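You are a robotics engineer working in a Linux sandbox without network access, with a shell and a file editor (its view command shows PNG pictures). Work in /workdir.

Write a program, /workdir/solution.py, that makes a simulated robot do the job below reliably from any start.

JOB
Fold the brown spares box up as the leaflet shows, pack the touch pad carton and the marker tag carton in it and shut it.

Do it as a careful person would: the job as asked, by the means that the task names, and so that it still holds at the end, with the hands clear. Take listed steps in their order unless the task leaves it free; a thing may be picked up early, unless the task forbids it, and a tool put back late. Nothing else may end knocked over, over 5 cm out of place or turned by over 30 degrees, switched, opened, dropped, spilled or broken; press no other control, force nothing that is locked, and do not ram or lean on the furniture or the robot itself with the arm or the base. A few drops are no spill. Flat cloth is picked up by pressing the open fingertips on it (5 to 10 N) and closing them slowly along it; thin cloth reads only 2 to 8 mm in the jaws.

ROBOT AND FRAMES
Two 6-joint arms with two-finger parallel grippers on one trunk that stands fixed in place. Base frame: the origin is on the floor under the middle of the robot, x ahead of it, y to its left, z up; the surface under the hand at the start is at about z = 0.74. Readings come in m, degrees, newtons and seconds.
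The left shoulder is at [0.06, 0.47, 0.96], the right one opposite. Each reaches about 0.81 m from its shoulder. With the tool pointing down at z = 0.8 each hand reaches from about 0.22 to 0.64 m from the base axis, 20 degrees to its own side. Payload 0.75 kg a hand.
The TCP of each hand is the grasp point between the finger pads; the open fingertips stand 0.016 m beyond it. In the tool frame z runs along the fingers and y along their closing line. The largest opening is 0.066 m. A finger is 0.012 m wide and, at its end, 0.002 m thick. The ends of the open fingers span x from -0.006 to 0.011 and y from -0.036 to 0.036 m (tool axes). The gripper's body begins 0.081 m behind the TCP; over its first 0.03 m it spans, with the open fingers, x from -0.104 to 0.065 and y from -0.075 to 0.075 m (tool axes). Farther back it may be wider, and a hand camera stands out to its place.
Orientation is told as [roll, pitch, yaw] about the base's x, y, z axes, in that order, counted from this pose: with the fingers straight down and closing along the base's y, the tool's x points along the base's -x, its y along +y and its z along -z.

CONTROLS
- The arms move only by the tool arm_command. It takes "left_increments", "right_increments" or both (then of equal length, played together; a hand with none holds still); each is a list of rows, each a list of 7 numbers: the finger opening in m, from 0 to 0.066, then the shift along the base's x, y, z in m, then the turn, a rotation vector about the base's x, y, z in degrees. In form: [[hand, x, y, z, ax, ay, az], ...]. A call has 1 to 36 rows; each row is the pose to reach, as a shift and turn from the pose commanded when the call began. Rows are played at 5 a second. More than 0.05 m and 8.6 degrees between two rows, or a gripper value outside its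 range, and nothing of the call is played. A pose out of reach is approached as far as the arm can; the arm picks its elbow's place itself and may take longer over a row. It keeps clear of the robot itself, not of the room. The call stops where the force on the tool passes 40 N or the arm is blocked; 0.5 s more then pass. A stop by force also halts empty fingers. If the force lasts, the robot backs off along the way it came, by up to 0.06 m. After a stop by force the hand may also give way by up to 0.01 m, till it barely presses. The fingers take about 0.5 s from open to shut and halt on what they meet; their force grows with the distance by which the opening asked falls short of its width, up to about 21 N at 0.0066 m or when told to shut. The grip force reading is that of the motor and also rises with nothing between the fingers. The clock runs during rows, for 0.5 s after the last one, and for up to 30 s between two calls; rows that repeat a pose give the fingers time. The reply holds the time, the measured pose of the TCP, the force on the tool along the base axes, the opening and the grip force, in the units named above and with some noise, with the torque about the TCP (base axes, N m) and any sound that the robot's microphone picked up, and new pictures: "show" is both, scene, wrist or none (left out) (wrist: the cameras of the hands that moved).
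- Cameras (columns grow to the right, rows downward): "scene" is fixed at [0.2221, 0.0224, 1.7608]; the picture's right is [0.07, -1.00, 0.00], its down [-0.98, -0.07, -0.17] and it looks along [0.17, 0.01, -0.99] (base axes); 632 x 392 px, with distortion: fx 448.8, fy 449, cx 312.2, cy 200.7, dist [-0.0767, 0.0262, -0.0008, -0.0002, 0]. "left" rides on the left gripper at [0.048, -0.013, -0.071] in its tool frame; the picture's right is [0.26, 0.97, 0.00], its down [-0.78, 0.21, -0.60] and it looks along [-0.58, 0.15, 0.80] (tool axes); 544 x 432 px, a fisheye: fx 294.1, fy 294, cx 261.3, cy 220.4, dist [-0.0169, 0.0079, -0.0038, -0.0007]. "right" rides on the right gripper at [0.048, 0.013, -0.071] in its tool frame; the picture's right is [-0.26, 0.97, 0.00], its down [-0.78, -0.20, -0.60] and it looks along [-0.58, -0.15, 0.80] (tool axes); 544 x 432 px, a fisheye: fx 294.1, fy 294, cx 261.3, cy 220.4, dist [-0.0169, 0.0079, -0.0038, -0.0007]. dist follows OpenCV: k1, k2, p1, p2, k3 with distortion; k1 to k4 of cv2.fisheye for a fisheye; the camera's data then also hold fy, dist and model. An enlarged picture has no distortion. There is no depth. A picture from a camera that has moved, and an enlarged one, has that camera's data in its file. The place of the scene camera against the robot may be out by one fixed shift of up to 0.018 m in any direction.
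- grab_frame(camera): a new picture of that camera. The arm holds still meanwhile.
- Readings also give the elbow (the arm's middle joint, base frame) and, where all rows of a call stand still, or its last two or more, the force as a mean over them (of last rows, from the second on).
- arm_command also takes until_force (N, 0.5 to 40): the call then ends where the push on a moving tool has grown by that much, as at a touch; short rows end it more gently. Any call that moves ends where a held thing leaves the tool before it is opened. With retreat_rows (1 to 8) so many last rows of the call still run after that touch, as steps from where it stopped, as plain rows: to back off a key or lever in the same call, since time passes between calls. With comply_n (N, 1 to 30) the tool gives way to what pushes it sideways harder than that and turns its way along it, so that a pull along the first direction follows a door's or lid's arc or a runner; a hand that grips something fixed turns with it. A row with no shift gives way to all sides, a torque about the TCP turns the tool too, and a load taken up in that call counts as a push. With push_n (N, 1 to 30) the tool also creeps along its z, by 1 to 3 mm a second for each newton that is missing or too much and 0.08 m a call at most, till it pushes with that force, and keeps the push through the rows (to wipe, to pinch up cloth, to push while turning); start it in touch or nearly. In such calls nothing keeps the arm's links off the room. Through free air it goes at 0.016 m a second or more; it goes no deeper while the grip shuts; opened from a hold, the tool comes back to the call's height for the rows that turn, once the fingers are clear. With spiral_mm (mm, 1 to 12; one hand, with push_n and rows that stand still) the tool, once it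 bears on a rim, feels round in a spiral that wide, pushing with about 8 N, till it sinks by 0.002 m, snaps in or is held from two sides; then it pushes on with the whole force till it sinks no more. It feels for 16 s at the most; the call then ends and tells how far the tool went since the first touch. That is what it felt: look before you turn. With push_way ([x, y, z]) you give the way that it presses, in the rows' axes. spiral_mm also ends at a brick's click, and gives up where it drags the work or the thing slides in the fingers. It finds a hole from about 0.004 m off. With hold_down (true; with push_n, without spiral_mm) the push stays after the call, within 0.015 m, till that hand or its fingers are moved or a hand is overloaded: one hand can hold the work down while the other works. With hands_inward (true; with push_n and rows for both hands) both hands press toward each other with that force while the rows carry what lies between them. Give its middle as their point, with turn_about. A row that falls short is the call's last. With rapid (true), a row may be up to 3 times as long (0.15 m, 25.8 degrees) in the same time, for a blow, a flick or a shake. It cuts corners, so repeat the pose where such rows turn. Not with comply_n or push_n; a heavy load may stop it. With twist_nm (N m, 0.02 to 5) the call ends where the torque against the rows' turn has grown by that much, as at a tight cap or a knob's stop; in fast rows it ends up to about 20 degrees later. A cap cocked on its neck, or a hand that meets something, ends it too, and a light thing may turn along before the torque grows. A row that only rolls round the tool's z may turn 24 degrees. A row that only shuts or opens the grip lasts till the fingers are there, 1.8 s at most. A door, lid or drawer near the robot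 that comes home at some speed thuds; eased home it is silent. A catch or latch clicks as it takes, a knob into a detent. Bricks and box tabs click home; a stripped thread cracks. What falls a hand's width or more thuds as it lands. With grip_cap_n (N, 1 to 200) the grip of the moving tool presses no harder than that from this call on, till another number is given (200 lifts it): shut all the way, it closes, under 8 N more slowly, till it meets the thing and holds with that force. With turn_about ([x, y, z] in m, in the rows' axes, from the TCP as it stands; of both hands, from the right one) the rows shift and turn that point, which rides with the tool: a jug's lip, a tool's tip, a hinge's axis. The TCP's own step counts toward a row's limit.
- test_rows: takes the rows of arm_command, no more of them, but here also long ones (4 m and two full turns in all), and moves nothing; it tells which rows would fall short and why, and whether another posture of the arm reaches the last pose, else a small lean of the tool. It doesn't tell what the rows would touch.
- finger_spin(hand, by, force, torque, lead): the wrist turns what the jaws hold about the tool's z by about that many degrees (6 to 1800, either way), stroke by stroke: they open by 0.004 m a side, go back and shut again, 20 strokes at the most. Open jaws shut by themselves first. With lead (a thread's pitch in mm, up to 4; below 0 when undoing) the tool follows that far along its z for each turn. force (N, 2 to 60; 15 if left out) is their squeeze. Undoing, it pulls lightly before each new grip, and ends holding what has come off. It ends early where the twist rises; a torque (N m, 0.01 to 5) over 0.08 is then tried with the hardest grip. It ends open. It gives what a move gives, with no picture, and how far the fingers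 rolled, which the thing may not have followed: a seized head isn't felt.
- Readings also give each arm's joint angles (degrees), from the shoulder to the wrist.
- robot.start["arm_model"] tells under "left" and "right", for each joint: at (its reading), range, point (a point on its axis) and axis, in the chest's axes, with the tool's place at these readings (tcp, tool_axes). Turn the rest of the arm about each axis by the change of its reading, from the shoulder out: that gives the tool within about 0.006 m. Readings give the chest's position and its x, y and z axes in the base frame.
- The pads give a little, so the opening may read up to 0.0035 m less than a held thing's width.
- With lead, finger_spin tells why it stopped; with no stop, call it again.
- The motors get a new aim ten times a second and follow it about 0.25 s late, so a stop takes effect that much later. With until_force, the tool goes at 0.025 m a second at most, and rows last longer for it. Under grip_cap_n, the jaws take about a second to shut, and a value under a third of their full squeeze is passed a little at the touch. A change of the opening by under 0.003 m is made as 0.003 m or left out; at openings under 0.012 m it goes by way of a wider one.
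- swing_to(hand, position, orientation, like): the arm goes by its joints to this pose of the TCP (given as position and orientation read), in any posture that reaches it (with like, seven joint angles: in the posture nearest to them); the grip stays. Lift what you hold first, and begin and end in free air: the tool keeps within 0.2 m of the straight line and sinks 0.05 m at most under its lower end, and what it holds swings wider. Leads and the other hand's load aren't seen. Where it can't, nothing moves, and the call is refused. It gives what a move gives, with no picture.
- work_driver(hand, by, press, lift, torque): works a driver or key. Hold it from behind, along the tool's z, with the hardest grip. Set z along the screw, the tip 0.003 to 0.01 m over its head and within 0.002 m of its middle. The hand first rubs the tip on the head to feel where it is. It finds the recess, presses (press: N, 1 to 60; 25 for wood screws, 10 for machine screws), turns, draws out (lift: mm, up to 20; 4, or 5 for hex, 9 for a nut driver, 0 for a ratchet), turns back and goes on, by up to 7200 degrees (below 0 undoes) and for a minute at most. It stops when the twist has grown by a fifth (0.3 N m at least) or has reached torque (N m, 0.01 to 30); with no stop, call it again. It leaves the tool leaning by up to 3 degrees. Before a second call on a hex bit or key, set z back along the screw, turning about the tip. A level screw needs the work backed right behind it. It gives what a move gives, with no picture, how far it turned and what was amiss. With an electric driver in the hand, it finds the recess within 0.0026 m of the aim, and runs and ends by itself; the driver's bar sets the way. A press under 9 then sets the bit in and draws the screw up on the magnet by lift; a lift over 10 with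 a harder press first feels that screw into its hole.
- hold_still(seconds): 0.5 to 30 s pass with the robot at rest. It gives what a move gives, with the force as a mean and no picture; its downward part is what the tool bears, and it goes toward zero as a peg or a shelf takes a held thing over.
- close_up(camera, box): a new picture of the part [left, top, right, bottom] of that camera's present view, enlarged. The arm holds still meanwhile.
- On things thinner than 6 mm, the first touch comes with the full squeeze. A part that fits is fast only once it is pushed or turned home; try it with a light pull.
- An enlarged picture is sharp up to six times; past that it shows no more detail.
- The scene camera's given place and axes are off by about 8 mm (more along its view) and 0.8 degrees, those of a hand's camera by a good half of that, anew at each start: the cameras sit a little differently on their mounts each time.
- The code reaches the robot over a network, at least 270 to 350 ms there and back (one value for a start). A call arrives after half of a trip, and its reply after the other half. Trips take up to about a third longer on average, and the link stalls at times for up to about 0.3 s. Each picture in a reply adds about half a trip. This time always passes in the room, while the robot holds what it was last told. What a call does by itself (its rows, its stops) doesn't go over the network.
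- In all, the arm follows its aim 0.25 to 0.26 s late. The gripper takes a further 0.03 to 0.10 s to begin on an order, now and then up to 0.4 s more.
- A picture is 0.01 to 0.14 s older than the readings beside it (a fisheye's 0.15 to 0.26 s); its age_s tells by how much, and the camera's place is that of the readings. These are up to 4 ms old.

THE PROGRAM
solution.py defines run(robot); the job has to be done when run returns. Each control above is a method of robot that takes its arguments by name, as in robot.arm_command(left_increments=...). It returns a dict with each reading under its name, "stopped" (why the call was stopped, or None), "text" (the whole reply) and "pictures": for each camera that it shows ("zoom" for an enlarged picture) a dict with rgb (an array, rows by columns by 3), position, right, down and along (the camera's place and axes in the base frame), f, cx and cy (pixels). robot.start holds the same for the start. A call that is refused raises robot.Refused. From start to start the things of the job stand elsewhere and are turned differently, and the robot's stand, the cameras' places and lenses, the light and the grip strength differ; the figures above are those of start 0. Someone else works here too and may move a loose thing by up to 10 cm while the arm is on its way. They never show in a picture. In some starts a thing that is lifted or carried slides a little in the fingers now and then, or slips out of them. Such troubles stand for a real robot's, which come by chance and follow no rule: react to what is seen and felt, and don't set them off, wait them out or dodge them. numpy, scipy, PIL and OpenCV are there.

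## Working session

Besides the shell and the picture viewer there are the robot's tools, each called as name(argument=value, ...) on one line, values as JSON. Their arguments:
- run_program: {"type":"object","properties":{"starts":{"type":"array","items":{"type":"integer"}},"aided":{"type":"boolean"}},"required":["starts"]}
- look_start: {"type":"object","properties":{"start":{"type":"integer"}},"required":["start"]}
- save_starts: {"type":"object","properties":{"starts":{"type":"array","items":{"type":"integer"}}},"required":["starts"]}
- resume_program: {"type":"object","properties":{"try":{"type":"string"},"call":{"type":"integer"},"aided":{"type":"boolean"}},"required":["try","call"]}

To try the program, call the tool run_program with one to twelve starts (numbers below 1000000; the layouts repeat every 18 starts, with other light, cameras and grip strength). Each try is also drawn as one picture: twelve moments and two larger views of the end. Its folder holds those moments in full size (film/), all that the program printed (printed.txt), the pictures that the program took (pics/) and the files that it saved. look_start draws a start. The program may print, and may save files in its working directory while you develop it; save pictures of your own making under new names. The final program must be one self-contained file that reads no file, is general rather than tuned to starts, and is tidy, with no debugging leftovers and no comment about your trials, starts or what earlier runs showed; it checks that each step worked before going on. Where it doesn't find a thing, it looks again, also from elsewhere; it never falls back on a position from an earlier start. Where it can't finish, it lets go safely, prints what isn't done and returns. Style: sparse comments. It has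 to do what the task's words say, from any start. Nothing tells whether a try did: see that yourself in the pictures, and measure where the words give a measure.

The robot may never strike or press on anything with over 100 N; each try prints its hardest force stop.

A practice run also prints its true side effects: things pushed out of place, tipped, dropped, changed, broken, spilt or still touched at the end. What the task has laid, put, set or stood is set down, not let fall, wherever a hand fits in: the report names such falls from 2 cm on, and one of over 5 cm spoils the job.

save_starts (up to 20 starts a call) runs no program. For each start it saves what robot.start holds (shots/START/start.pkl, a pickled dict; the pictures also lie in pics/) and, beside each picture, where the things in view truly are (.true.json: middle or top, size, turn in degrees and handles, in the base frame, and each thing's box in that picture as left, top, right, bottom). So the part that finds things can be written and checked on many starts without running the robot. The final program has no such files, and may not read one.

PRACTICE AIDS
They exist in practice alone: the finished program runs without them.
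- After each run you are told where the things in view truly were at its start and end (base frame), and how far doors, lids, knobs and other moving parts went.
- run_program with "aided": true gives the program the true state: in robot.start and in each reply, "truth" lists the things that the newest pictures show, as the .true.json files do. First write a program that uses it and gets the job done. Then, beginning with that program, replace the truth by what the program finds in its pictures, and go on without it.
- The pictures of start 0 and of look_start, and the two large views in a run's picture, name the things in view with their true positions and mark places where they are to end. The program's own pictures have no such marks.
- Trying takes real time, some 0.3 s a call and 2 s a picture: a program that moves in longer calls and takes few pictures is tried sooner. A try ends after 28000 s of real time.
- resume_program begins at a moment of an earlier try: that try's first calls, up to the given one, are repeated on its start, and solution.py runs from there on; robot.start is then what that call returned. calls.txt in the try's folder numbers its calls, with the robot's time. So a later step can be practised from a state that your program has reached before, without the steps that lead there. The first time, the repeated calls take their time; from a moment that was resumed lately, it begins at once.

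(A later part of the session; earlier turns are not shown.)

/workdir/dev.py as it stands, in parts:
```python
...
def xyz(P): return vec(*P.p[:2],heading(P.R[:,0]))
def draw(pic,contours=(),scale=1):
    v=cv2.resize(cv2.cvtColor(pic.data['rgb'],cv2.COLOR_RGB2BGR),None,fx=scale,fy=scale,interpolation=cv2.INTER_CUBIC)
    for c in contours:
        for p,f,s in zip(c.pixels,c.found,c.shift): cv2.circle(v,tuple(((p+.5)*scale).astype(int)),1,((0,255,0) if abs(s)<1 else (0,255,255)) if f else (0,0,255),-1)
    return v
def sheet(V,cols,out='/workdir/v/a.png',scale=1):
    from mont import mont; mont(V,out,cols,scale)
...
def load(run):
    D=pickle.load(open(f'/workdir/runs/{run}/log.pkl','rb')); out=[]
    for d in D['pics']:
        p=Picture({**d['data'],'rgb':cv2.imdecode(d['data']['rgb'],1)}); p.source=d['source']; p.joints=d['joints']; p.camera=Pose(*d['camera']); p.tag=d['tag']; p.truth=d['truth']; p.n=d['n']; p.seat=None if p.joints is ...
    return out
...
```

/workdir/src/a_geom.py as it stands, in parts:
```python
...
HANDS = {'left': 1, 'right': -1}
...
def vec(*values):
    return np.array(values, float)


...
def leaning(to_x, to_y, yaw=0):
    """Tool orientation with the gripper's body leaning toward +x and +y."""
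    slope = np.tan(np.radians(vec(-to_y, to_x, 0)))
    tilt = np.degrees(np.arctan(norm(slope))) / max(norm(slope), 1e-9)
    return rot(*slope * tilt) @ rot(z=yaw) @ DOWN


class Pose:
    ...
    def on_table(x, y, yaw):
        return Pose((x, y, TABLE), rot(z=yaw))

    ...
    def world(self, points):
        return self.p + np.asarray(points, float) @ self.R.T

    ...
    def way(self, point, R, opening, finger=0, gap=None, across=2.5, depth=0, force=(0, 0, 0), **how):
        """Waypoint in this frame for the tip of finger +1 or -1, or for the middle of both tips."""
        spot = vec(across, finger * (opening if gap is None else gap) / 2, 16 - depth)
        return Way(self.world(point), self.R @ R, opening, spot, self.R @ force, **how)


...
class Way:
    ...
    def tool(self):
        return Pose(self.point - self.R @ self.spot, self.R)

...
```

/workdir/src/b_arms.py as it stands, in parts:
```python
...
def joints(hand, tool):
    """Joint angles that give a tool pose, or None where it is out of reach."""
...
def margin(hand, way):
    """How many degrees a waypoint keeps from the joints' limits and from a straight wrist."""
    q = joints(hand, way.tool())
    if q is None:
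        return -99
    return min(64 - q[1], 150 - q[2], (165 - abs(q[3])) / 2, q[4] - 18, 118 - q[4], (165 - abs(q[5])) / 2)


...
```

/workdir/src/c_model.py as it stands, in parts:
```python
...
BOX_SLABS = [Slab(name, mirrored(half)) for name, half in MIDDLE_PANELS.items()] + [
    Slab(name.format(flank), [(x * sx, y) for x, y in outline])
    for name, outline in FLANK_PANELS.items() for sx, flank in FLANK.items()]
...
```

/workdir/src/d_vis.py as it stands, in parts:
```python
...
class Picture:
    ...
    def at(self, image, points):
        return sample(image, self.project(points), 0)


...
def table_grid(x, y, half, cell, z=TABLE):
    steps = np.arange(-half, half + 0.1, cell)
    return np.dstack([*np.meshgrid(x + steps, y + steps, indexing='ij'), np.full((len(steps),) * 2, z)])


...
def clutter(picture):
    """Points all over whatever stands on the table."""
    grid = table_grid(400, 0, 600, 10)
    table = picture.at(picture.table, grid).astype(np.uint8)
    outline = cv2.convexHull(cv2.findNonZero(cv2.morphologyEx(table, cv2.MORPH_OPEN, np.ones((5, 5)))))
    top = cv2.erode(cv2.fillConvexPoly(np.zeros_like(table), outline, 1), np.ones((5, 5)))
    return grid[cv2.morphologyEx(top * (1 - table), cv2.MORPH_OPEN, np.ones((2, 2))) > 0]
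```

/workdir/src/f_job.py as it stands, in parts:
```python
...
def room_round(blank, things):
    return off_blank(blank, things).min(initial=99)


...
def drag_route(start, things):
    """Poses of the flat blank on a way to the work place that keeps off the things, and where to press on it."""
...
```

run_program(starts=[17,14,11], aided=true)

```text
start 17: the program crashed; ended at 458 s after 112 calls; force stops 1, the hardest at 48 N; side effects: none; picture: runs/043_start17/film.png
truly, at the start (base frame, m): brown spares box middle [0.339, 0.039, 0.741], turned 26.0 degrees; touch pad carton middle [0.492, -0.244, 0.749], turned -71.0 degrees; brown spares box inside top [0.339, 0.04, 0.743], turned 26.0 degrees; marker tag carton middle [0.233, -0.246, 0.749], turned 28.0 degrees; brown spares box left side middle [0.24, -0.01, 0.741], turned to 0.0 degrees (shut 90.0, open 0.0); tennis ball middle [0.292, -0.426, 0.777], turned -55.0 degrees; brown spares box left front ear middle [0.293, -0.116, 0.741], turned to -0.0 degrees (shut 90.0, open 0.0); brown spares box front wall middle [0.391, -0.065, 0.741], turned to -0.0 degrees (shut 90.0, open 0.0); brown spares box left back ear middle [0.189, 0.093, 0.741], turned to 0.0 degrees (shut 90.0, open 0.0); brown spares box back wall middle [0.288, 0.142, 0.741], turned to -0.0 degrees (shut 90.0, open 0.0); brown spares box wall top middle [0.403, -0.089, 0.741], turned to -0.0 degrees (shut 90.0, open 0.0); brown spares box right side middle [0.439, 0.088, 0.741], turned to 0.0 degrees (shut 90.0, open 0.0); small black dish middle [0.292, -0.426, 0.75], turned -55.0 degrees; brown spares box inner wall middle [0.415, -0.114, 0.741], turned to 0.0 degrees (shut 90.0, open 0.0); brown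 spares box right front ear middle [0.491, -0.017, 0.741], turned to -0.0 degrees (shut 90.0, open 0.0); brown spares box right back ear middle [0.387, 0.191, 0.741], turned to 0.0 degrees (shut 90.0, open 0.0)
truly, at the end (base frame, m): brown spares box middle [0.359, 0.028, 0.741], turned 5.0 degrees; touch pad carton middle [0.492, -0.244, 0.749], turned -71.0 degrees; brown spares box inside top [0.359, 0.029, 0.743], turned 5.0 degrees; marker tag carton middle [0.233, -0.246, 0.749], turned 28.0 degrees; brown spares box right lid wing middle [0.438, 0.265, 0.742], turned to 0.2 degrees (shut 90.0, open 0.0); brown spares box lid flap middle [0.329, 0.358, 0.742], turned to 0.0 degrees (shut 90.0, open 0.0); brown spares box right front ear middle [0.426, -0.056, 0.767], turned to 87.6 degrees (shut 90.0, open 0.0); brown spares box front wall middle [0.37, -0.088, 0.742], turned to 0.0 degrees (shut 90.0, open 0.0); brown spares box wall top middle [0.373, -0.115, 0.742], turned to -0.0 degrees (shut 90.0, open 0.0); brown spares box lid middle [0.338, 0.253, 0.741], turned to -0.0 degrees (shut 90.0, open 0.0); brown spares box inner wall middle [0.375, -0.142, 0.742], turned to -0.0 degrees (shut 90.0, open 0.0); brown spares box right side middle [0.447, 0.036, 0.766], turned to 87.3 degrees (shut 90.0, open 0.0); brown spares box left front ear middle [0.26, -0.1, 0.742], turned to 0.3 degrees (shut 90.0, open 0.0); brown spares box left side middle [0.249, 0.017, 0.742], turned to 0.0 degrees (shut 90.0, open 0.0); brown spares box right back ear middle [0.412, 0.122, 0.767], turned to 87.7 degrees (shut 90.0, open 0.0); brown spares box left lid wing middle [0.238, 0.247, 0.742], turned to 0.3 degrees (shut 90.0, open 0.0)
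truly, parts that move: brown spares box left side turns from 90 (shut) to 0 (open) degrees: 0 at the start, 0 to 1.9 on the way, 0 at the end; brown spares box left front ear turns from 90 (shut) to 0 (open) degrees: -0 at the start, -0 to 0.4 on the way, 0.3 at the end; brown spares box front wall turns from 90 (shut) to 0 (open) degrees: -0 at the start, -0 to 0.4 on the way, 0 at the end; brown spares box left back ear turns from 90 (shut) to 0 (open) degrees: 0 at the start, 0 to 0.4 on the way, 0.4 at the end; brown spares box back wall turns from 90 (shut) to 0 (open) degrees: -0 at the start, -0 to 0.3 on the way, 0 at the end; brown spares box wall top turns from 90 (shut) to 0 (open) degrees: -0 at the start, -0 to -0 on the way, -0 at the end; brown spares box right side turns from 90 (shut) to 0 (open) degrees: 0 at the start, 0 to 158.2 on the way, 87.3 at the end; brown spares box inner wall turns from 90 (shut) to 0 (open) degrees: 0 at the start, 0 to 0 on the way, -0 at the end
things 1353
drag #17 [384.8  36.6  11. ] 
drag2 #20 [387.   34.1   5.4] 
prise+1 #29 [385.4  33.5   4.8] Fs=25
side+1 #39 [384.   33.6   5.5] Fs=92 FF=-36 FB=-36
prise-1 #48 [374.8  27.5   4.2] Fs=92 FF=-36 FB=-36
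side-1 #56 [372.7  30.5   4.3] Fs=92 FF=-36 FB=-36
ear+1+1 #63 [370.7  29.    5.7] Fs=87 FF=-29 FB=88
ear+1-1 #70 [369.8  28.9   5.1] Fs=87 FF=90 FB=88
ear-1+1 #77 [365.3  27.5   4.3] Fs=87 FF=90 FB=88
ear-1-1 #84 [356.9  26.6   4.2] Fs=87 FF=89 FB=88
front #97 [357.3  26.2   4.3] Fs=87 FF=89 FB=88
seat #100 [357.3  26.2   4.3] Fs=87 FF=89 FB=88
back #111 [360.4  26.9   4.9] Fs=87 FF=88 FB=88
  #112 STOP stopped in row 26 (left hand): the force on the tool passed its limit at 48 N (the reading
Traceback (most recent call last):
  File "solution.py", line 1225, in run
    try: main(Spy(robot))
         ~~~~^^^^^^^^^^^^
  File "solution.py", line 1246, in main
    act(); TAG[0]=name+'.'; j.survey(); print(name,'#%d'%robot.n,xyz(j.box),short(j.folds))
    ~~~^^
  File "solution.py", line 1234, in <lambda>
    steps+=[('front',j.roll_front),('seat',j.seat_front),('back',j.raise_back),('wing+1',lambda:j.fold_wing(1)),('wing-1',lambda:j.fold_wing(-1)),('flap',j.fold_flap)]
                                                                                                ~~~~~~~~~~~^^^
  File "solution.py", line 1019, in fold_wing
    self.approach({'right': [hold(110, 44, free=True), hold(75, 44)], 'left': [grip(start, 60, 100, free=True), grip(start, 60, 60)]})
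    ~~~~~~~~~~~~~^^^^^^^^^^^^^^^^^^^^^^^^^^^^^^^^^^^^^^^^^^^^^^^^^^^^^^^^^^^^^^^^^^^^^^^^^^^^^^^^^^^^^^^^^^^^^^^^^^^^^^^^^^^^^^^^^^^^^
  File "solution.py", line 805, in approach
    pictures = self.eyes.from_hands(ways, cap=200)
  File "solution.py", line 676, in from_hands
    self.arms.go({hand: [*own[:-1], replace(own[-1], wait=2)] for hand, own in ways.items()}, show=True, **options)
    ~~~~~~~~~~~~^^^^^^^^^^^^^^^^^^^^^^^^^^^^^^^^^^^^^^^^^^^^^^^^^^^^^^^^^^^^^^^^^^^^^^^^^^^^^^^^^^^^^^^^^^^^^^^^^^^
  File "solution.py", line 343, in go
    raise Trouble(stop)
<run_path>.Trouble: stopped in row 26 (left hand): the force on the tool passed its limit at 48 N (the readings are from after the stop); the commanded pose is now the measured one

start 14: the program crashed; ended at 89 s after 22 calls; force stops 0; side effects: none; picture: runs/043_start14/film.png
truly, at the start (base frame, m): brown spares box middle [0.397, 0.082, 0.741], turned 64.0 degrees; touch pad carton middle [0.555, -0.218, 0.749], turned 45.0 degrees; brown spares box inside top [0.396, 0.083, 0.743], turned 64.0 degrees; marker tag carton middle [0.589, -0.059, 0.749], turned -31.0 degrees; brown spares box right side middle [0.447, 0.181, 0.741], turned to 0.0 degrees (shut 90.0, open 0.0); brown spares box right back ear middle [0.343, 0.232, 0.741], turned to 0.0 degrees (shut 90.0, open 0.0); brown spares box back wall middle [0.294, 0.134, 0.741], turned to -0.0 degrees (shut 90.0, open 0.0); brown spares box right front ear middle [0.552, 0.129, 0.741], turned to -0.0 degrees (shut 90.0, open 0.0); brown spares box front wall middle [0.501, 0.03, 0.741], turned to -0.0 degrees (shut 90.0, open 0.0); brown spares box left side middle [0.348, -0.017, 0.741], turned to 0.0 degrees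 (shut 90.0, open 0.0); brown spares box right lid wing middle [0.237, 0.274, 0.741], turned to 0.0 degrees (shut 90.0, open 0.0); brown spares box left back ear middle [0.245, 0.034, 0.741], turned to 0.0 degrees (shut 90.0, open 0.0); brown spares box lid middle [0.195, 0.183, 0.741], turned to 0.0 degrees (shut 90.0, open 0.0); brown spares box wall top middle [0.525, 0.018, 0.741], turned to -0.0 degrees (shut 90.0, open 0.0); brown spares box inner wall middle [0.55, 0.006, 0.741], turned to 0.0 degrees (shut 90.0, open 0.0); brown spares box left front ear middle [0.453, -0.069, 0.741], turned to -0.0 degrees (shut 90.0, open 0.0)
truly, at the end (base frame, m): brown spares box middle [0.421, 0.034, 0.741], turned 8.0 degrees; touch pad carton middle [0.555, -0.22, 0.749], turned 46.0 degrees; brown spares box inside top [0.421, 0.036, 0.743], turned 8.0 degrees; marker tag carton middle [0.612, -0.092, 0.749], turned -34.0 degrees; brown spares box left front ear middle [0.329, -0.098, 0.742], turned to 0.0 degrees (shut 90.0, open 0.0); brown spares box front wall middle [0.438, -0.081, 0.742], turned to 0.1 degrees (shut 90.0, open 0.0); brown spares box wall top middle [0.442, -0.108, 0.742], turned to 0.0 degrees (shut 90.0, open 0.0); brown spares box inner wall middle [0.446, -0.134, 0.742], turned to 0.0 degrees (shut 90.0, open 0.0); brown spares box left side middle [0.312, 0.018, 0.742], turned to 0.2 degrees (shut 90.0, open 0.0); brown spares box lid middle [0.389, 0.258, 0.741], turned to -0.0 degrees (shut 90.0, open 0.0); brown spares box back wall middle [0.405, 0.148, 0.741], turned to -0.0 degrees (shut 90.0, open 0.0); brown spares box right front ear middle [0.548, -0.066, 0.742], turned to 0.4 degrees (shut 90.0, open 0.0); brown spares box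 left lid wing middle [0.288, 0.246, 0.742], turned to 0.3 degrees (shut 90.0, open 0.0); brown spares box left back ear middle [0.295, 0.132, 0.742], turned to 0.1 degrees (shut 90.0, open 0.0); brown spares box right side middle [0.531, 0.05, 0.742], turned to 0.1 degrees (shut 90.0, open 0.0); brown spares box right lid wing middle [0.488, 0.276, 0.742], turned to 0.3 degrees (shut 90.0, open 0.0)
truly, parts that move: brown spares box right side turns from 90 (shut) to 0 (open) degrees: 0 at the start, 0 to 0.1 on the way, 0.1 at the end; brown spares box right back ear turns from 90 (shut) to 0 (open) degrees: 0 at the start, 0 to 0.2 on the way, 0.2 at the end; brown spares box back wall turns from 90 (shut) to 0 (open) degrees: -0 at the start, -0 to -0 on the way, -0 at the end; brown spares box right front ear turns from 90 (shut) to 0 (open) degrees: -0 at the start, -0 to 0.4 on the way, 0.4 at the end; brown spares box front wall turns from 90 (shut) to 0 (open) degrees: -0 at the start, -0 to 0.1 on the way, 0.1 at the end; brown spares box left side turns from 90 (shut) to 0 (open) degrees: 0 at the start, 0 to 0.2 on the way, 0.2 at the end; brown spares box right lid wing turns from 90 (shut) to 0 (open) degrees: 0 at the start, 0 to 0.3 on the way, 0.3 at the end; brown spares box left back ear turns from 90 (shut) to 0 (open) degrees: 0 at the start, 0 to 0.1 on the way, 0.1 at the end
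things 984
drag #18 [415.4  44.4  18.7] 
drag2 #22 [420.1  36.4   8.5] 
Traceback (most recent call last):
  File "solution.py", line 1225, in run
    try: main(Spy(robot))
         ~~~~^^^^^^^^^^^^
  File "solution.py", line 1246, in main
    act(); TAG[0]=name+'.'; j.survey(); print(name,'#%d'%robot.n,xyz(j.box),short(j.folds))
    ~~~^^
  File "solution.py", line 1232, in <lambda>
    for sx in (1,-1): steps+=[('prise%+d'%sx,lambda sx=sx:j.prise_side(sx)),('side%+d'%sx,lambda sx=sx:j.raise_side(sx))]
                                                          ~~~~~~~~~~~~^^^^
  File "solution.py", line 846, in prise_side
    self.approach({lifter: [lift(level, 66, 120, free=True), lift(level, 66, 60)],
    ~~~~~~~~~~~~~^^^^^^^^^^^^^^^^^^^^^^^^^^^^^^^^^^^^^^^^^^^^^^^^^^^^^^^^^^^^^^^^^
  File "solution.py", line 805, in approach
    pictures = self.eyes.from_hands(ways, cap=200)
  File "solution.py", line 676, in from_hands
    self.arms.go({hand: [*own[:-1], replace(own[-1], wait=2)] for hand, own in ways.items()}, show=True, **options)
    ~~~~~~~~~~~~^^^^^^^^^^^^^^^^^^^^^^^^^^^^^^^^^^^^^^^^^^^^^^^^^^^^^^^^^^^^^^^^^^^^^^^^^^^^^^^^^^^^^^^^^^^^^^^^^^^
  File "solution.py", line 331, in go
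    todo = self.aims(self.path(ways))
                     ~~~~~~~~~^^^^^^
  File "solution.py", line 278, in path
    count = max(1, int(np.ceil(max(leg_rows(hand, starts[hand], end) for hand, end in ends.items()))))
                               ~~~^^^^^^^^^^^^^^^^^^^^^^^^^^^^^^^^^^^^^^^^^^^^^^^^^^^^^^^^^^^^^^^^^
  File "solution.py", line 278, in <genexpr>
    count = max(1, int(np.ceil(max(leg_rows(hand, starts[hand], end) for hand, end in ends.items()))))
                                   ~~~~~~~~^^^^^^^^^^^^^^^^^^^^^^^^^
  File "solution.py", line 214, in leg_rows
    raise Trouble(f'a pose is out of the {hand} arm\'s reach')
<run_path>.Trouble: a pose is out of the right arm's reach

start 11: the program ran to its end; ended at 671 s after 165 calls; force stops 0; side effects: none; picture: runs/043_start11/film.png
truly, at the start (base frame, m): brown spares box middle [0.439, 0.011, 0.741], turned -11.0 degrees; touch pad carton middle [0.407, -0.317, 0.749], turned 138.0 degrees; brown spares box inside top [0.439, 0.012, 0.743], turned -11.0 degrees; marker tag carton middle [0.516, -0.28, 0.749], turned 10.0 degrees; brown spares box left side middle [0.33, 0.031, 0.741], turned to 0.0 degrees (shut 90.0, open 0.0); brown spares box left front ear middle [0.308, -0.084, 0.741], turned to -0.0 degrees (shut 90.0, open 0.0); brown spares box left back ear middle [0.351, 0.144, 0.741], turned to 0.0 degrees (shut 90.0, open 0.0); brown spares box front wall middle [0.417, -0.103, 0.741], turned to -0.0 degrees (shut 90.0, open 0.0); brown spares box wall top middle [0.412, -0.13, 0.741], turned to -0.0 degrees (shut 90.0, open 0.0); brown spares box back wall middle [0.46, 0.125, 0.741], turned to -0.0 degrees (shut 90.0, open 0.0); brown spares box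 inner wall middle [0.407, -0.156, 0.741], turned to 0.0 degrees (shut 90.0, open 0.0); tennis ball middle [0.555, -0.433, 0.777], turned -86.0 degrees; brown spares box right side middle [0.547, -0.01, 0.741], turned to 0.0 degrees (shut 90.0, open 0.0); brown spares box right front ear middle [0.525, -0.125, 0.741], turned to -0.0 degrees (shut 90.0, open 0.0); small black dish middle [0.555, -0.433, 0.75], turned -86.0 degrees; brown spares box right back ear middle [0.569, 0.103, 0.741], turned to 0.0 degrees (shut 90.0, open 0.0)
truly, at the end (base frame, m): brown spares box middle [0.377, 0.035, 0.741], turned 0.0 degrees; touch pad carton middle [0.41, 0.039, 0.752], turned 0.0 degrees; brown spares box inside top [0.377, 0.037, 0.743], turned 0.0 degrees; marker tag carton middle [0.342, 0.041, 0.752], turned -180.0 degrees; brown spares box wall top middle [0.377, -0.053, 0.79], turned to 81.4 degrees (shut 90.0, open 0.0); brown spares box left front ear middle [0.32, -0.053, 0.766], turned to 89.6 degrees (shut 90.0, open 0.0); brown spares box inner wall middle [0.377, -0.049, 0.767], turned to 97.7 degrees (shut 90.0, open 0.0); brown spares box front wall middle [0.377, -0.056, 0.766], turned to 89.5 degrees (shut 90.0, open 0.0); brown spares box lid flap middle [0.377, -0.045, 0.763], turned to 85.7 degrees (shut 90.0, open 0.0); brown spares box lid middle [0.377, 0.042, 0.786], turned to 94.1 degrees (shut 90.0, open 0.0); brown spares box left lid wing middle [0.295, 0.04, 0.767], turned to 87.8 degrees (shut 90.0, open 0.0); brown spares box left side middle [0.291, 0.036, 0.766], turned to 89.6 degrees (shut 90.0, open 0.0); brown spares box right lid wing middle [0.46, 0.039, 0.767], turned to 87.8 degrees (shut 90.0, open 0.0); brown spares box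 right side middle [0.464, 0.035, 0.766], turned to 89.6 degrees (shut 90.0, open 0.0); brown spares box left back ear middle [0.318, 0.124, 0.766], turned to 90.4 degrees (shut 90.0, open 0.0); brown spares box back wall middle [0.378, 0.128, 0.766], turned to 88.1 degrees (shut 90.0, open 0.0)
truly, parts that move: brown spares box left side turns from 90 (shut) to 0 (open) degrees: 0 at the start, 0 to 144.2 on the way, 89.6 at the end; brown spares box left front ear turns from 90 (shut) to 0 (open) degrees: -0 at the start, -22.2 to 154.3 on the way, 89.6 at the end; brown spares box left back ear turns from 90 (shut) to 0 (open) degrees: 0 at the start, -22.2 to 149 on the way, 90.4 at the end; brown spares box front wall turns from 90 (shut) to 0 (open) degrees: -0 at the start, -0 to 90.6 on the way, 89.5 at the end; brown spares box wall top turns from 90 (shut) to 0 (open) degrees: -0 at the start, -0 to 98.3 on the way, 81.4 at the end; brown spares box back wall turns from 90 (shut) to 0 (open) degrees: -0 at the start, -2.2 to 90.5 on the way, 88.1 at the end; brown spares box inner wall turns from 90 (shut) to 0 (open) degrees: 0 at the start, 0 to 109.4 on the way, 97.7 at the end; brown spares box right side turns from 90 (shut) to 0 (open) degrees: 0 at the start, 0 to 149.7 on the way, 89.6 at the end
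things 1366
drag #17 [397.8  33.   -3.3] 
drag2 #20 [387.2  36.6  -0.8] 
prise+1 #29 [386.8  37.3  -1.3] Fs=24
side+1 #39 [383.2  37.1  -0.3] Fs=88 FF=-18 FB=-18
prise-1 #48 [389.8  33.5   0.6] Ns=26 Fs=88 FF=-18 FB=-18
side-1 #57 [389.9  34.8   1.5] Ns=84 Fs=88 NF=-8 FF=-18 NB=-8 FB=-18
ear+1+1 #64 [387.9  34.2   2.4] Ns=84 Fs=87 NF=-8 FF=-18 NB=-8 FB=87
ear+1-1 #71 [387.6  34.2   1.8] Ns=84 Fs=87 NF=-8 FF=89 NB=-8 FB=87
ear-1+1 #78 [390.8  32.2  -0.1] Ns=85 Fs=87 NF=-8 FF=89 NB=87 FB=87
ear-1-1 #85 [396.1  36.1   3.1] Ns=85 Fs=87 NF=90 FF=89 NB=87 FB=87
front #100 [396.5  35.5   3.8] Ns=90 Fs=89 NF=90 FF=90 NB=87 FB=87 fw=90 wt=76 iw=102
  #102 ['heard: click, click']
seat #103 [396.3  34.1   3.8] Ns=90 Fs=89 NF=90 FF=90 NB=87 FB=87 fw=90 wt=81 iw=98
back #114 [381.9  36.4  -0.5] Ns=90 Fs=89 NF=90 FF=90 NB=87 FB=88 fw=90 wt=81 iw=98 bw=38 lid=2
wing+1 #121 [381.8  38.8  -0.3] Ns=90 Fs=89 NF=90 FF=90 NB=87 FB=88 fw=90 wt=81 iw=98 bw=38 Fw=85
wing-1 #128 [382.7  40.3  -0.6] Ns=90 Fs=89 NF=90 FF=90 NB=87 FB=88 fw=90 wt=81 iw=98 bw=38 lid=-2 Nw=85 Fw=85 fl=-6
flap #134 [382.3  42.5  -0.3] Ns=90 Fs=89 NF=90 FF=90 NB=87 FB=88 fw=90 wt=81 iw=98 bw=36 Nw=85 Fw=85 fl=44
  touch pad carton [ 408.3 -320.   137.4]
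  touch pad carton [ 408.3 -320.   137.4]
pack0 #143 [383.7  42.    0.2] Ns=90 Fs=89 NF=90 FF=90 NB=87 FB=88 fw=90 wt=81 iw=98 bw=36 Nw=85 Fw=85 fl=44
  marker tag carton [ 517.7 -284.2    9.4]
  marker tag carton [ 517.7 -284.2    9.4]
pack1 #152 [382.   42.1   0. ] Ns=89 Fs=89 NF=90 FF=90 NB=87 FB=88 fw=90 wt=81 iw=98 bw=36 Nw=85 Fw=85 fl=44
shut #165 [382.2  32.8  -0.8] Ns=90 Fs=90 NF=90 FF=90 NB=90 FB=90 fw=90 wt=81 iw=98 bw=88 lid=94 Nw=88 Fw=88 fl=86
```

```bash
cd /workdir && grep -E ' (drag|prise)' runs/043_start17/trace.txt | cut -c1-170; echo; grep -E ' drag' runs/043_start14/trace.txt | cut -c1-170; echo;  grep -E ' (prise-1|front|seat|shut)' runs/043_start11/trace.txt | cut -c1-190 | sed -n '2,7p;16,100p'
```

```text
#14 t56 drag [340.5  38.2  26. ] L[ 80.6 159.7  89. ] o0.0 F[ 6 -9 -4] R[ -29.9 -182.9   86.1] o0.0 F[-8 -2  2] 
#15 t60 drag [340.4  38.2  26. ] L[ 25.6 166.3  73.2] o0.0 F[  2 -10  -3] R[-26.2 -57.3  72.3] o0.0 F[-9 -5  1] 
#16 t68 drag [384.8  36.6  11. ] L[ 52.5 157.2  90.4] o0.0 F[ 1 -1 -7] R[-40.1 -49.9  94. ] o0.0 F[ 0  2 -7] 
#17 t71 drag. [384.8  36.6  11. ] L[-13.2 174.  263.7] o65.8 F[ 1 -1 -6] R[ -65.2 -101.   215.8] o65.8 F[ 0  1 -6] 
#18 t74 drag2 [384.9  36.6  11. ] L[ 11.5 167.9  73.6] o0.0 F[ 2 -2  4] R[-11.4 -59.5  73.8] o0.0 F[0 1 4] 
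#19 t80 drag2 [387.   34.1   5.4] L[ 20.6 171.2  92.8] o0.0 F[ 0  0 -7] R[-25.  -54.8  92.2] o0.0 F[ 1  2 -6] 
#20 t82 drag2. [387.   34.1   5.4] L[-30.8 177.5 264.5] o65.5 F[ 2 -1 -5] R[ -57.9 -105.3  215.6] o66.0 F[ 1  1 -5] 
#21 t88 prise+1 [387.   34.    5.5] L[102.6  68.6  58.6] o65.5 F[ 1 -3  4] R[113.  -66.2  63.5] o58.1 F[2 1 4] 
#22 t91 prise+1 [387.   34.1   5.4] L[105.   67.6   1.4] o64.8 F[ 6 -6 18] R[112.8 -62.3   5.6] o58.1 F[ 9  6 18] 
#23 t93 prise+1 [387.6  34.6   5.1] L[104.3  67.8   1.5] o63.8 F[ 8 -7 13] 
#24 t96 prise+1 [387.5  34.6   5.2] L[104.2  67.9   4.4] o63.4 F[ 7 -6 17] Fs=7
#25 t98 prise+1 [387.5  34.5   5.2] R[108.4 -62.3   5.6] o49.7 F[10  7 16] 
#26 t101 prise+1 [387.4  34.3   5.2] L[ 69.9 168.  118. ] o66.0 F[10 -8 -4] 
#27 t106 prise+1 [386.2  34.    4.8] R[100.3 -61.9  22.1] o44.6 F[ 5  4 18] Fs=55
#28 t110 prise+1 [385.5  33.5   4.8] R[116.2 -59.2 101.3] o61.7 F[ 3  3 -6] Fs=25
#29 t114 prise+1. [385.4  33.5   4.8] L[-25.8 172.5 263.1] o66.0 F[ 5 -4 -3] R[ -47.4 -106.2  215.4] o65.5 F[11 12 -1] 
#40 t151 prise-1 [384.   33.6   5.5] L[-108.4   61.8   63.2] o58.1 F[1 0 4] R[-104.5  -67.6   58.4] o66.0 F[1 2 4] 
#41 t154 prise-1 [384.1  33.5   5.5] L[-108.1   61.6    4.5] o57.6 F[-3  6 22] R[-105.1  -67.5    2.4] o66.0 F[-6 -9 28] 
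#42 t157 prise-1 [384.   33.3   5.4] R[-106.7  -67.1    2. ] o62.2 F[ -9 -11  30] 
#43 t159 prise-1 [384.2  33.3   5.4] R[-101.5  -66.9    4.7] o51.6 F[-4 -8 20] Ns=2
#44 t161 prise-1 [383.4  32.4   4.8] L[-106.5   61.2    4.5] o54.0 F[-5  8 22] 
#45 t164 prise-1 [383.5  32.2   4.8] R[ -68.3 -166.4  119.8] o66.0 F[ 7  9 -3] 
#46 t170 prise-1 [366.1  37.1   4.3] L[-82.   62.7   7.7] o0.5 F[-9  9  4] 
#47 t173 prise-1 [374.8  27.5   4.2] L[-117.8   63.7  101.6] o61.9 F[ 8 -9 -4] 
#48 t177 prise-1. [374.8  27.5   4.2] L[-17.  175.6 265.2] o66.0 F[ 0 -1 -6] R[ -37.7 -101.   214.3] o66.0 F[ -9 -10  -4] 

#14 t54 drag [395.9  84.3  63.8] L[ 97.1 109.1  91.7] o0.0 F[ -2 -11  -4] R[-179.  -132.1   86.5] o0.0 F[-9  5  2] 
#15 t59 drag [395.9  84.2  63.7] L[ 62.  151.2  73. ] o0.0 F[ -5 -10  -4] R[-62.  -42.3  73.9] o0.0 F[-11   2   1] 
#16 t64 drag [408.8  62.3  41.9] L[ 87.4 132.4   3.9] o0.0 F[-4 12 11] R[-74.4 -32.9   3.7] o0.0 F[ 9 -3  4] 
#17 t69 drag [415.5  44.5  18.7] L[ 98.7 118.2  91.8] o0.0 F[ 0 -1 -7] R[-79.8 -27.   92.2] o0.0 F[ 2  1 -6] 
#18 t72 drag. [415.4  44.4  18.7] L[ 10.1 164.2 263. ] o65.8 F[ 2 -2 -5] R[ -79.4 -100.7  216. ] o65.8 F[ 2  2 -5] 
#19 t75 drag2 [415.4  44.4  18.7] L[ 20.2 167.8  72. ] o0.0 F[ 1 -3  4] R[-19.2 -59.3  72.1] o0.0 F[2 1 4] 
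#20 t80 drag2 [420.   19.1  14.2] L[ 24.5 162.4   3.8] o0.0 F[-10   8  10] R[-26.  -61.8   3.6] o0.0 F[10  3  4] 
#21 t85 drag2 [420.1  36.3   8.5] L[ 32.1 163.6  92.3] o0.0 F[-1 -1 -6] R[-37.6 -53.3  92.8] o0.0 F[ 1  2 -6] 
#22 t88 drag2. [420.1  36.4   8.5] L[-25.2 174.7 265.6] o66.0 F[ 1 -1 -5] R[ -64.7 -102.5  216.3] o66.0 F[10 11  1] 

#41 t154 prise-1 [383.5  36.9  -0.2] L[-110.1   63.5    5.3] o56.2 F[-7 11 28] R[-104.6  -66.7    1.7] o65.9 F[-1 -2 21] 
#42 t156 prise-1 [383.6  36.7  -0.2] R[-101.5  -66.8    2. ] o60.2 F[-3 -7 22] 
#43 t158 prise-1 [383.6  36.6  -0.3] R[-101.3  -66.8    5. ] o59.9 F[-5 -9 20] Ns=8
#44 t160 prise-1 [383.7  36.6  -0.3] L[-107.9   63.7    5. ] o51.9 F[-10  12  26] 
#45 t164 prise-1 [384.2  35.8  -0.3] R[ -70.7 -168.1  120. ] o65.9 F[ 8 10 -3] 
#46 t169 prise-1 [385.8  35.4  -0.2] L[-99.8  64.1  23.3] o46.5 F[-8 10 24] Ns=57
#92 t372 front [397.1  38.2   5. ] R[ -3.9 -79.6  11.5] o28.1 F[2 3 7] FF=91 iw=56
#93 t375 front [396.5  36.9   4.3] R[ -3.5 -85.3  12.3] o17.7 F[10 11 -7] FF=90 fw=89 wt=79 iw=88
#94 t377 front [396.6  36.6   4.2] R[ -3.2 -80.1   3.9] o28.3 F[-10 -10   9] Fs=89 wt=84 iw=72
#95 t380 front [397.2  37.4   4.7] R[ -3.1 -89.1   4.4] o8.6 F[13 14 -8] fw=90 wt=71 iw=109
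#96 t383 front [396.9  36.5   4.3] R[ -3.4 -89.5   4.2] o8.7 F[  7   9 -10] wt=73 iw=107
#97 t386 front [396.5  35.9   4. ] R[ -3.3 -89.6   4. ] o8.7 F[ 10  11 -10] 
#98 t388 front [396.5  35.5   3.8] R[ -1.3 -87.3  98.7] o39.7 F[ 1  2 -6] wt=76 iw=103
#99 t391 front [396.5  35.5   3.8] L[-86.6  37.7  89.4] o30.0 F[ 2 -1 -7] 
#100 t396 front. [396.5  35.5   3.8] L[-29.6 173.2 264.4] o65.9 F[ 2 -1 -6] R[ -47.5 -104.8  214.1] o65.7 F[10 13  1] 
#101 t399 seat [396.5  35.5   3.8] R[  0.3 -79.4 110.8] o49.8 F[2 2 3] 
#102 t404 seat [396.3  34.1   3.8] R[  0.9 -79.6 107.5] o49.8 F[ 1  2 -5] wt=81 iw=98
#103 t407 seat. [396.3  34.1   3.8] L[-27.8 172.9 265.8] o65.9 F[-7  9 -3] R[ -47.9 -104.7  213.9] o65.7 F[ 2  2 -5] 
#153 t629 shut [382.1  42.1   0.1] L[-29.8 403.7 105. ] o56.0 F[2 2 5] R[  -1.1 -119.2   97.6] o12.3 F[2 0 4] 
#154 t633 shut [382.1  42.6   0.1] L[ -9.  289.1  74.1] o56.0 F[-4  1  3] R[ -1.  -91.4  47.5] o14.1 F[-6 -7 14] 
#155 t639 shut [382.1  43.    0.1] L[  1.  109.7  69.2] o55.9 F[-5  4  5] NB=89 bw=85 lid=6
#156 t643 shut [382.1  43.1   0.1] L[ 0.4 77.7 49.4] o56.2 F[-6  7  6] FB=90 bw=90 lid=61 Nw=87 Fw=87
#157 t648 shut [382.1  42.1   0.1] R[  0.5 -79.3 135.4] o25.1 F[-8 -8  4] fl=50
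#158 t650 shut [381.4  43.5  -0.1] L[-3.  71.8 51. ] o56.2 F[-3  4 -2] R[  0.7 -71.8 123.2] o25.5 F[ -5 -11   5] bw=88 lid=67 fl=71
#159 t652 shut [381.8  43.   -0.3] L[-2.8 72.8 50.4] o56.6 F[ 1  5 -4] R[ -1.6 -62.6 111.9] o25.6 F[ -6 -11   4] bw=86 lid=70 fl=102
#160 t656 shut [380.   42.2  -1.3] L[-2.7 72.8 50.9] o56.8 F[-1  5 -2] R[ -3.4 -65.8  76.4] o27.9 F[-1 -4  6] lid=81 fl=109
#161 t658 shut [381.2  42.6  -0.4] L[-2.7 72.4 51. ] o57.0 F[ 4  2 -3] R[ -3.5 -64.1  64.6] o29.6 F[-6 -9 10] lid=85 fl=115
#162 t660 shut [382.6  31.1  -0.8] L[-3.  85.6 51.2] o56.0 F[ 1 -1 -2] R[  1.1 -87.5  73.8] o30.4 F[ 7  7 -8] fl=91
#163 t666 shut [382.3  32.8  -0.8] R[  0.1 -64.2  46.7] o30.2 F[-1  1  8] NB=91 bw=88 lid=94 fl=86
#164 t668 shut [382.2  32.8  -0.8] L[  0.2 121.8 110. ] o56.0 F[ 9 -5 -6] R[  0.6 -63.2 108.8] o30.4 F[ 1  2 -6] 
#165 t671 shut. [382.2  32.8  -0.8] L[-41.  178.6 264.8] o65.9 F[ 1 -1 -6] R[ -39.1 -100.1  214.3] o65.9 F[10 15  0] 
```

```bash
cd /workdir && python - <<'E'
from dev import *
V=[]
for r in ('043_start17','043_start14','043_start11'):
    D=pickle.load(open(f'runs/{r}/log.pkl','rb')); S=D['states']['drag']; T=S['job'][2]; B=Pose(*S['job'][0])
    v=np.full((400,600,3),255,np.uint8); px=lambda p:(int(300-p[1]/2.2),int(400-(p[0]-50)/2.2))
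    for p in T: cv2.circle(v,px(p),2,(0,0,0),-1)
    route,spots=drag_route(B,T)
    for P,c in ((B,(255,0,0)),(route[-1],(0,0,255))):
        for sl in BOX_SLABS:
            for p in P.world(sl.points[::2]): cv2.circle(v,px(p),0,c,-1)
    print(r,xyz(route[-1]),len(route),[round(room_round(p,T)) for p in route]); V.append(v)
os.system('rm -f v/a.png'); sheet(V,3,scale=0.8)
E
```

```text
043_start17 [380.  35.   0.] 6 [-14, -34, -46, -52, -71, -91]
043_start14 [410.  35.   0.] 6 [-3, -26, -56, -92, -120, -120]
043_start11 [380.  35.   0.] 18 [14, 15, 16, 17, 18, 19, 17, 18, 16, 15, 13, 15, 15, 15, 15, 15, 15, 15]
```

View /workdir/v/a.png

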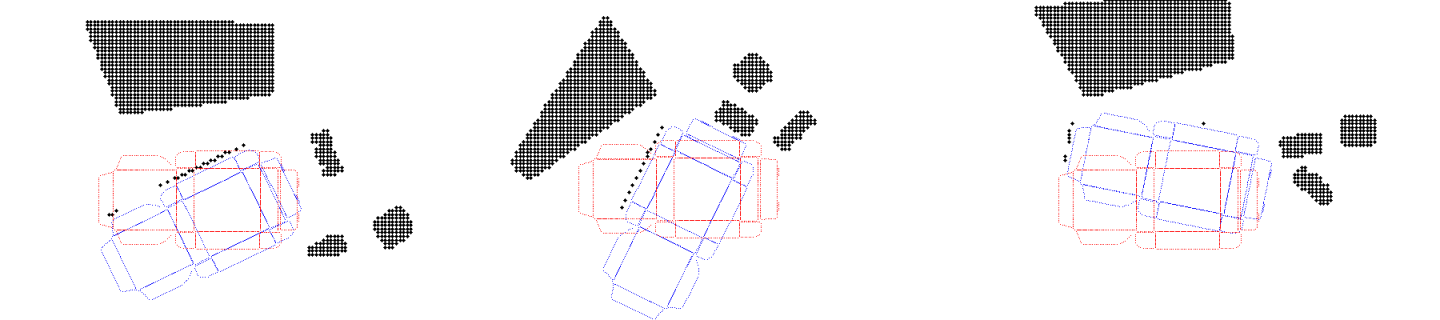

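```bash
cd /workdir && python - <<'E'
s=open('src/d_vis.py').read()
old=s[s.index("    grid = table_grid(400, 0, 600, 10)"):]
new="""    grid = table_grid(400, 0, 600, 5)
    table = picture.at(picture.table, grid).astype(np.uint8)
    outline = cv2.convexHull(cv2.findNonZero(cv2.morphologyEx(table, cv2.MORPH_OPEN, np.ones((9, 9)))))
    top = cv2.erode(cv2.fillConvexPoly(np.zeros_like(table), outline, 1), np.ones((9, 9)))
    taken = cv2.morphologyEx(top * (1 - table), cv2.MORPH_OPEN, np.ones((3, 3)))
    return grid[::2, ::2][taken[::2, ::2] > 0]


"""
s=s.replace(old,new); open('src/d_vis.py','w').write(s)
from dev import *
P=load('043_start11')
V=[draw(p) for t in ('prise-1.','side-1.','ear+1-1.','front.') for p in P if p.tag==t]
os.system('rm -f v/a.png'); sheet(V,4,scale=0.9)
E
```

```text
(no output)
```

View /workdir/v/a.png

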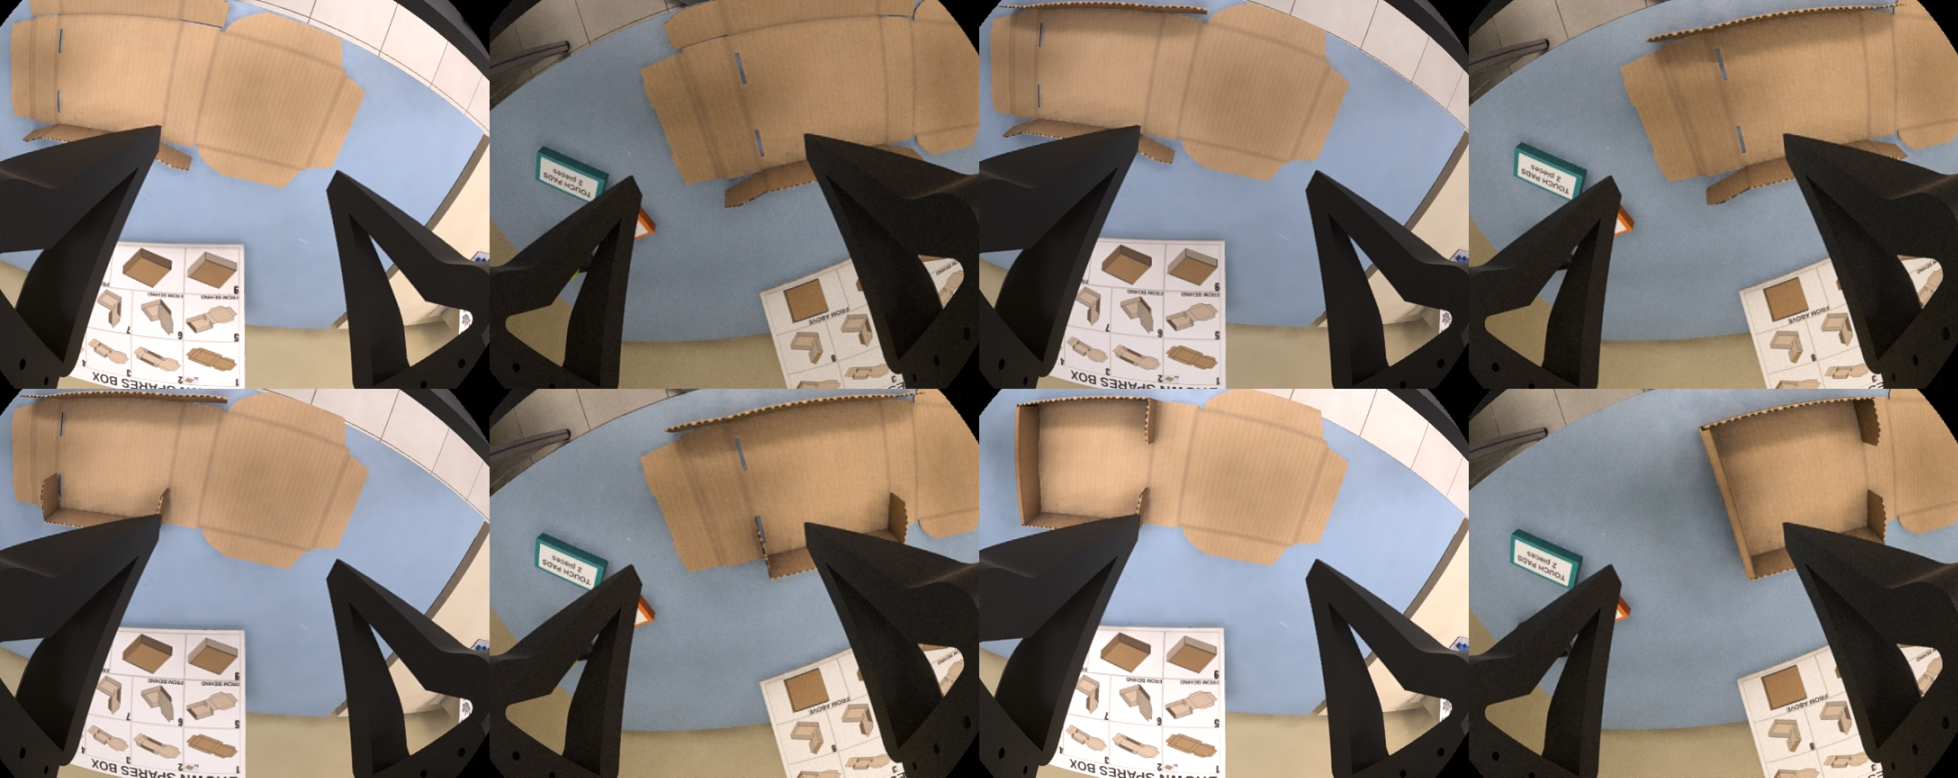

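```bash
cd /workdir && python - <<'E'
from dev import *
P=load('043_start11'); print([(i,p.tag,p.source) for i,p in enumerate(P)][-24:])
z=[p for p in P if p.tag=='pack1' and p.source=='scene'][1]; print(z.data['rgb'].shape,z.data['f'])
a=[p for p in P if p.tag=='flap.']; b=[p for p in P if p.tag=='pack1.']; c=[p for p in P if p.tag=='shut.']
V=[draw(z),draw(a[0]),draw(a[1]),draw([p for p in P if p.tag=='pack1' and p.source=='right'][0]),draw(b[1]),draw(c[1])]
os.system('rm -f v/a.png'); sheet(V,3,scale=1)
E
```

```text
[(71, 'wing+1.', 'left'), (72, 'wing+1.', 'right'), (73, 'wing-1', 'right'), (74, 'wing-1', 'left'), (75, 'wing-1.', 'left'), (76, 'wing-1.', 'right'), (77, 'flap', 'right'), (78, 'flap', 'left'), (79, 'flap.', 'left'), (80, 'flap.', 'right'), (81, 'pack0', 'scene'), (82, 'pack0', 'scene'), (83, 'pack0', 'right'), (84, 'pack0.', 'left'), (85, 'pack0.', 'right'), (86, 'pack1', 'scene'), (87, 'pack1', 'scene'), (88, 'pack1', 'right'), (89, 'pack1.', 'left'), (90, 'pack1.', 'right'), (91, 'shut', 'right'), (92, 'shut', 'left'), (93, 'shut.', 'left'), (94, 'shut.', 'right')]
(389, 632, 3) 569.0
```

View /workdir/v/a.png

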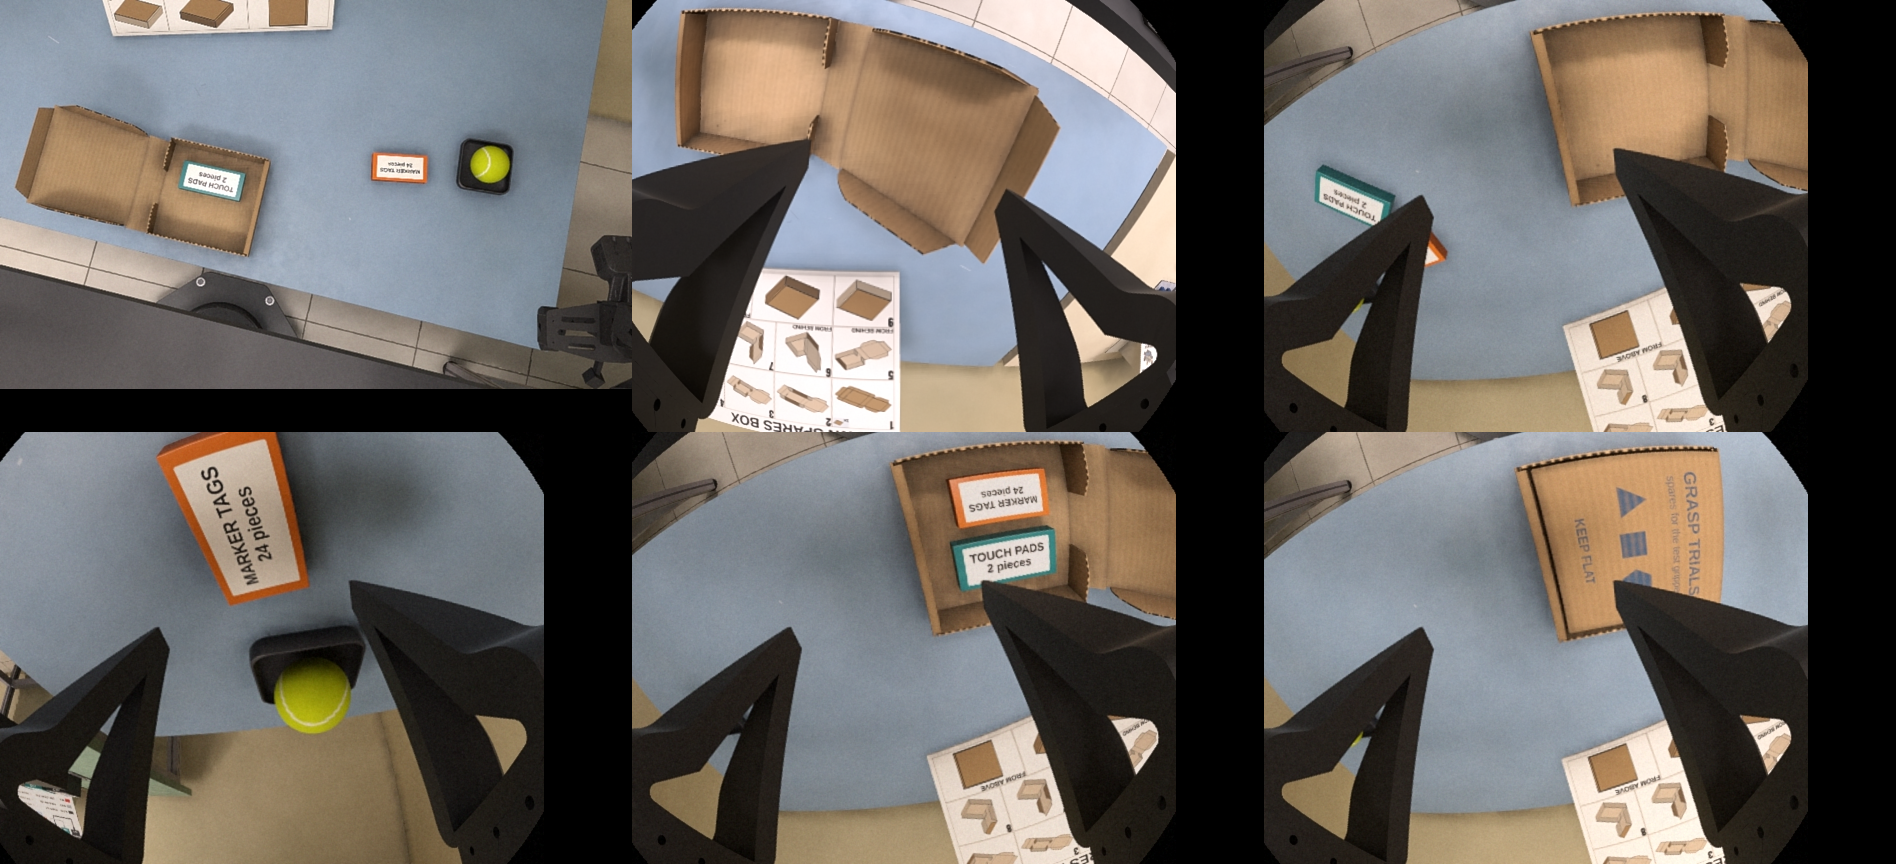

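```bash
cd /workdir && python - <<'E'
from dev import *
print([(st,*np.round(vec(*pickle.load(open(f'shots/{st}/start.pkl','rb'))['pictures']['scene']['position'])*1e3).astype(int).tolist()) for st in sorted(map(int,os.listdir('shots')))])
for h,y,z in (('left',335,332),('left',320,300),('right',-245,262)):
    for x,yy in ((395,35),(415,95),(380,20),(500,-50),(310,90)):
        w=Pose.on_table(x,yy,0).way((-72,y,z-14),leaning(0,30*HANDS[h]),66); q=joints(h,w.tool()); print(h,x,yy,None if q is None else q.round(),round(margin(h,w)))
E
```

```text
[(0, 222, 22, 1761), (1, 280, -56, 1758), (2, 208, -33, 1740), (3, 10, -261, 2025), (4, -25, -6, 2048), (5, 276, 245, 1735), (6, 206, 132, 1729), (7, 154, 179, 2112), (8, 184, -140, 1721), (9, 113, 34, 1664), (10, -26, 27, 2092), (11, 278, -87, 1798), (12, 277, 639, 1484), (13, 286, 91, 1738), (14, 182, -124, 2084), (15, 341, 311, 1717), (16, 16, -144, 2080), (17, -2, -51, 1742), (18, -42, -26, 2047), (37, 224, -216, 1727), (56, -8, -138, 2040), (75, 84, -100, 1706), (94, 26, -208, 2048), (113, 57, -142, 2060), (140, 400, -202, 1726), (1013, 279, 123, 1760), (2012, 218, -148, 1723), (3002, 197, -366, 1931)]
left 395 35 [ -2. -18. 111.  30.  88.  -3.] 30
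left 415 95 [-13. -12. 106.  29.  93. -14.] 25
left 380 20 [  2. -20. 114.  30.  86.  -0.] 32
left 500 -50 [12.  4. 88. 30. 82.  9.] 36
left 310 90 [-19. -32. 122.  29.  99. -17.] 19
left 395 35 [  2. -17. 117.  30.  81.  -4.] 33
left 415 95 [-10. -12. 112.  30.  86. -14.] 32
left 380 20 [  5. -20. 119.  30.  79.  -0.] 31
left 500 -50 [14.  5. 93. 30. 76.  8.] 42
left 310 90 [-15. -33. 129.  29.  92. -16.] 21
right 395 35 [ 30.  -7. 115.  30.  60.  17.] 35
right 415 95 [ 37.   2. 105.  28.  58.  25.] 40
right 380 20 [ 29. -11. 119.  30.  61.  16.] 31
right 500 -50 [ 10.   5. 100.  31.  72.   1.] 46
right 310 90 [ 49. -13. 121.  25.  52.  37.] 29
```

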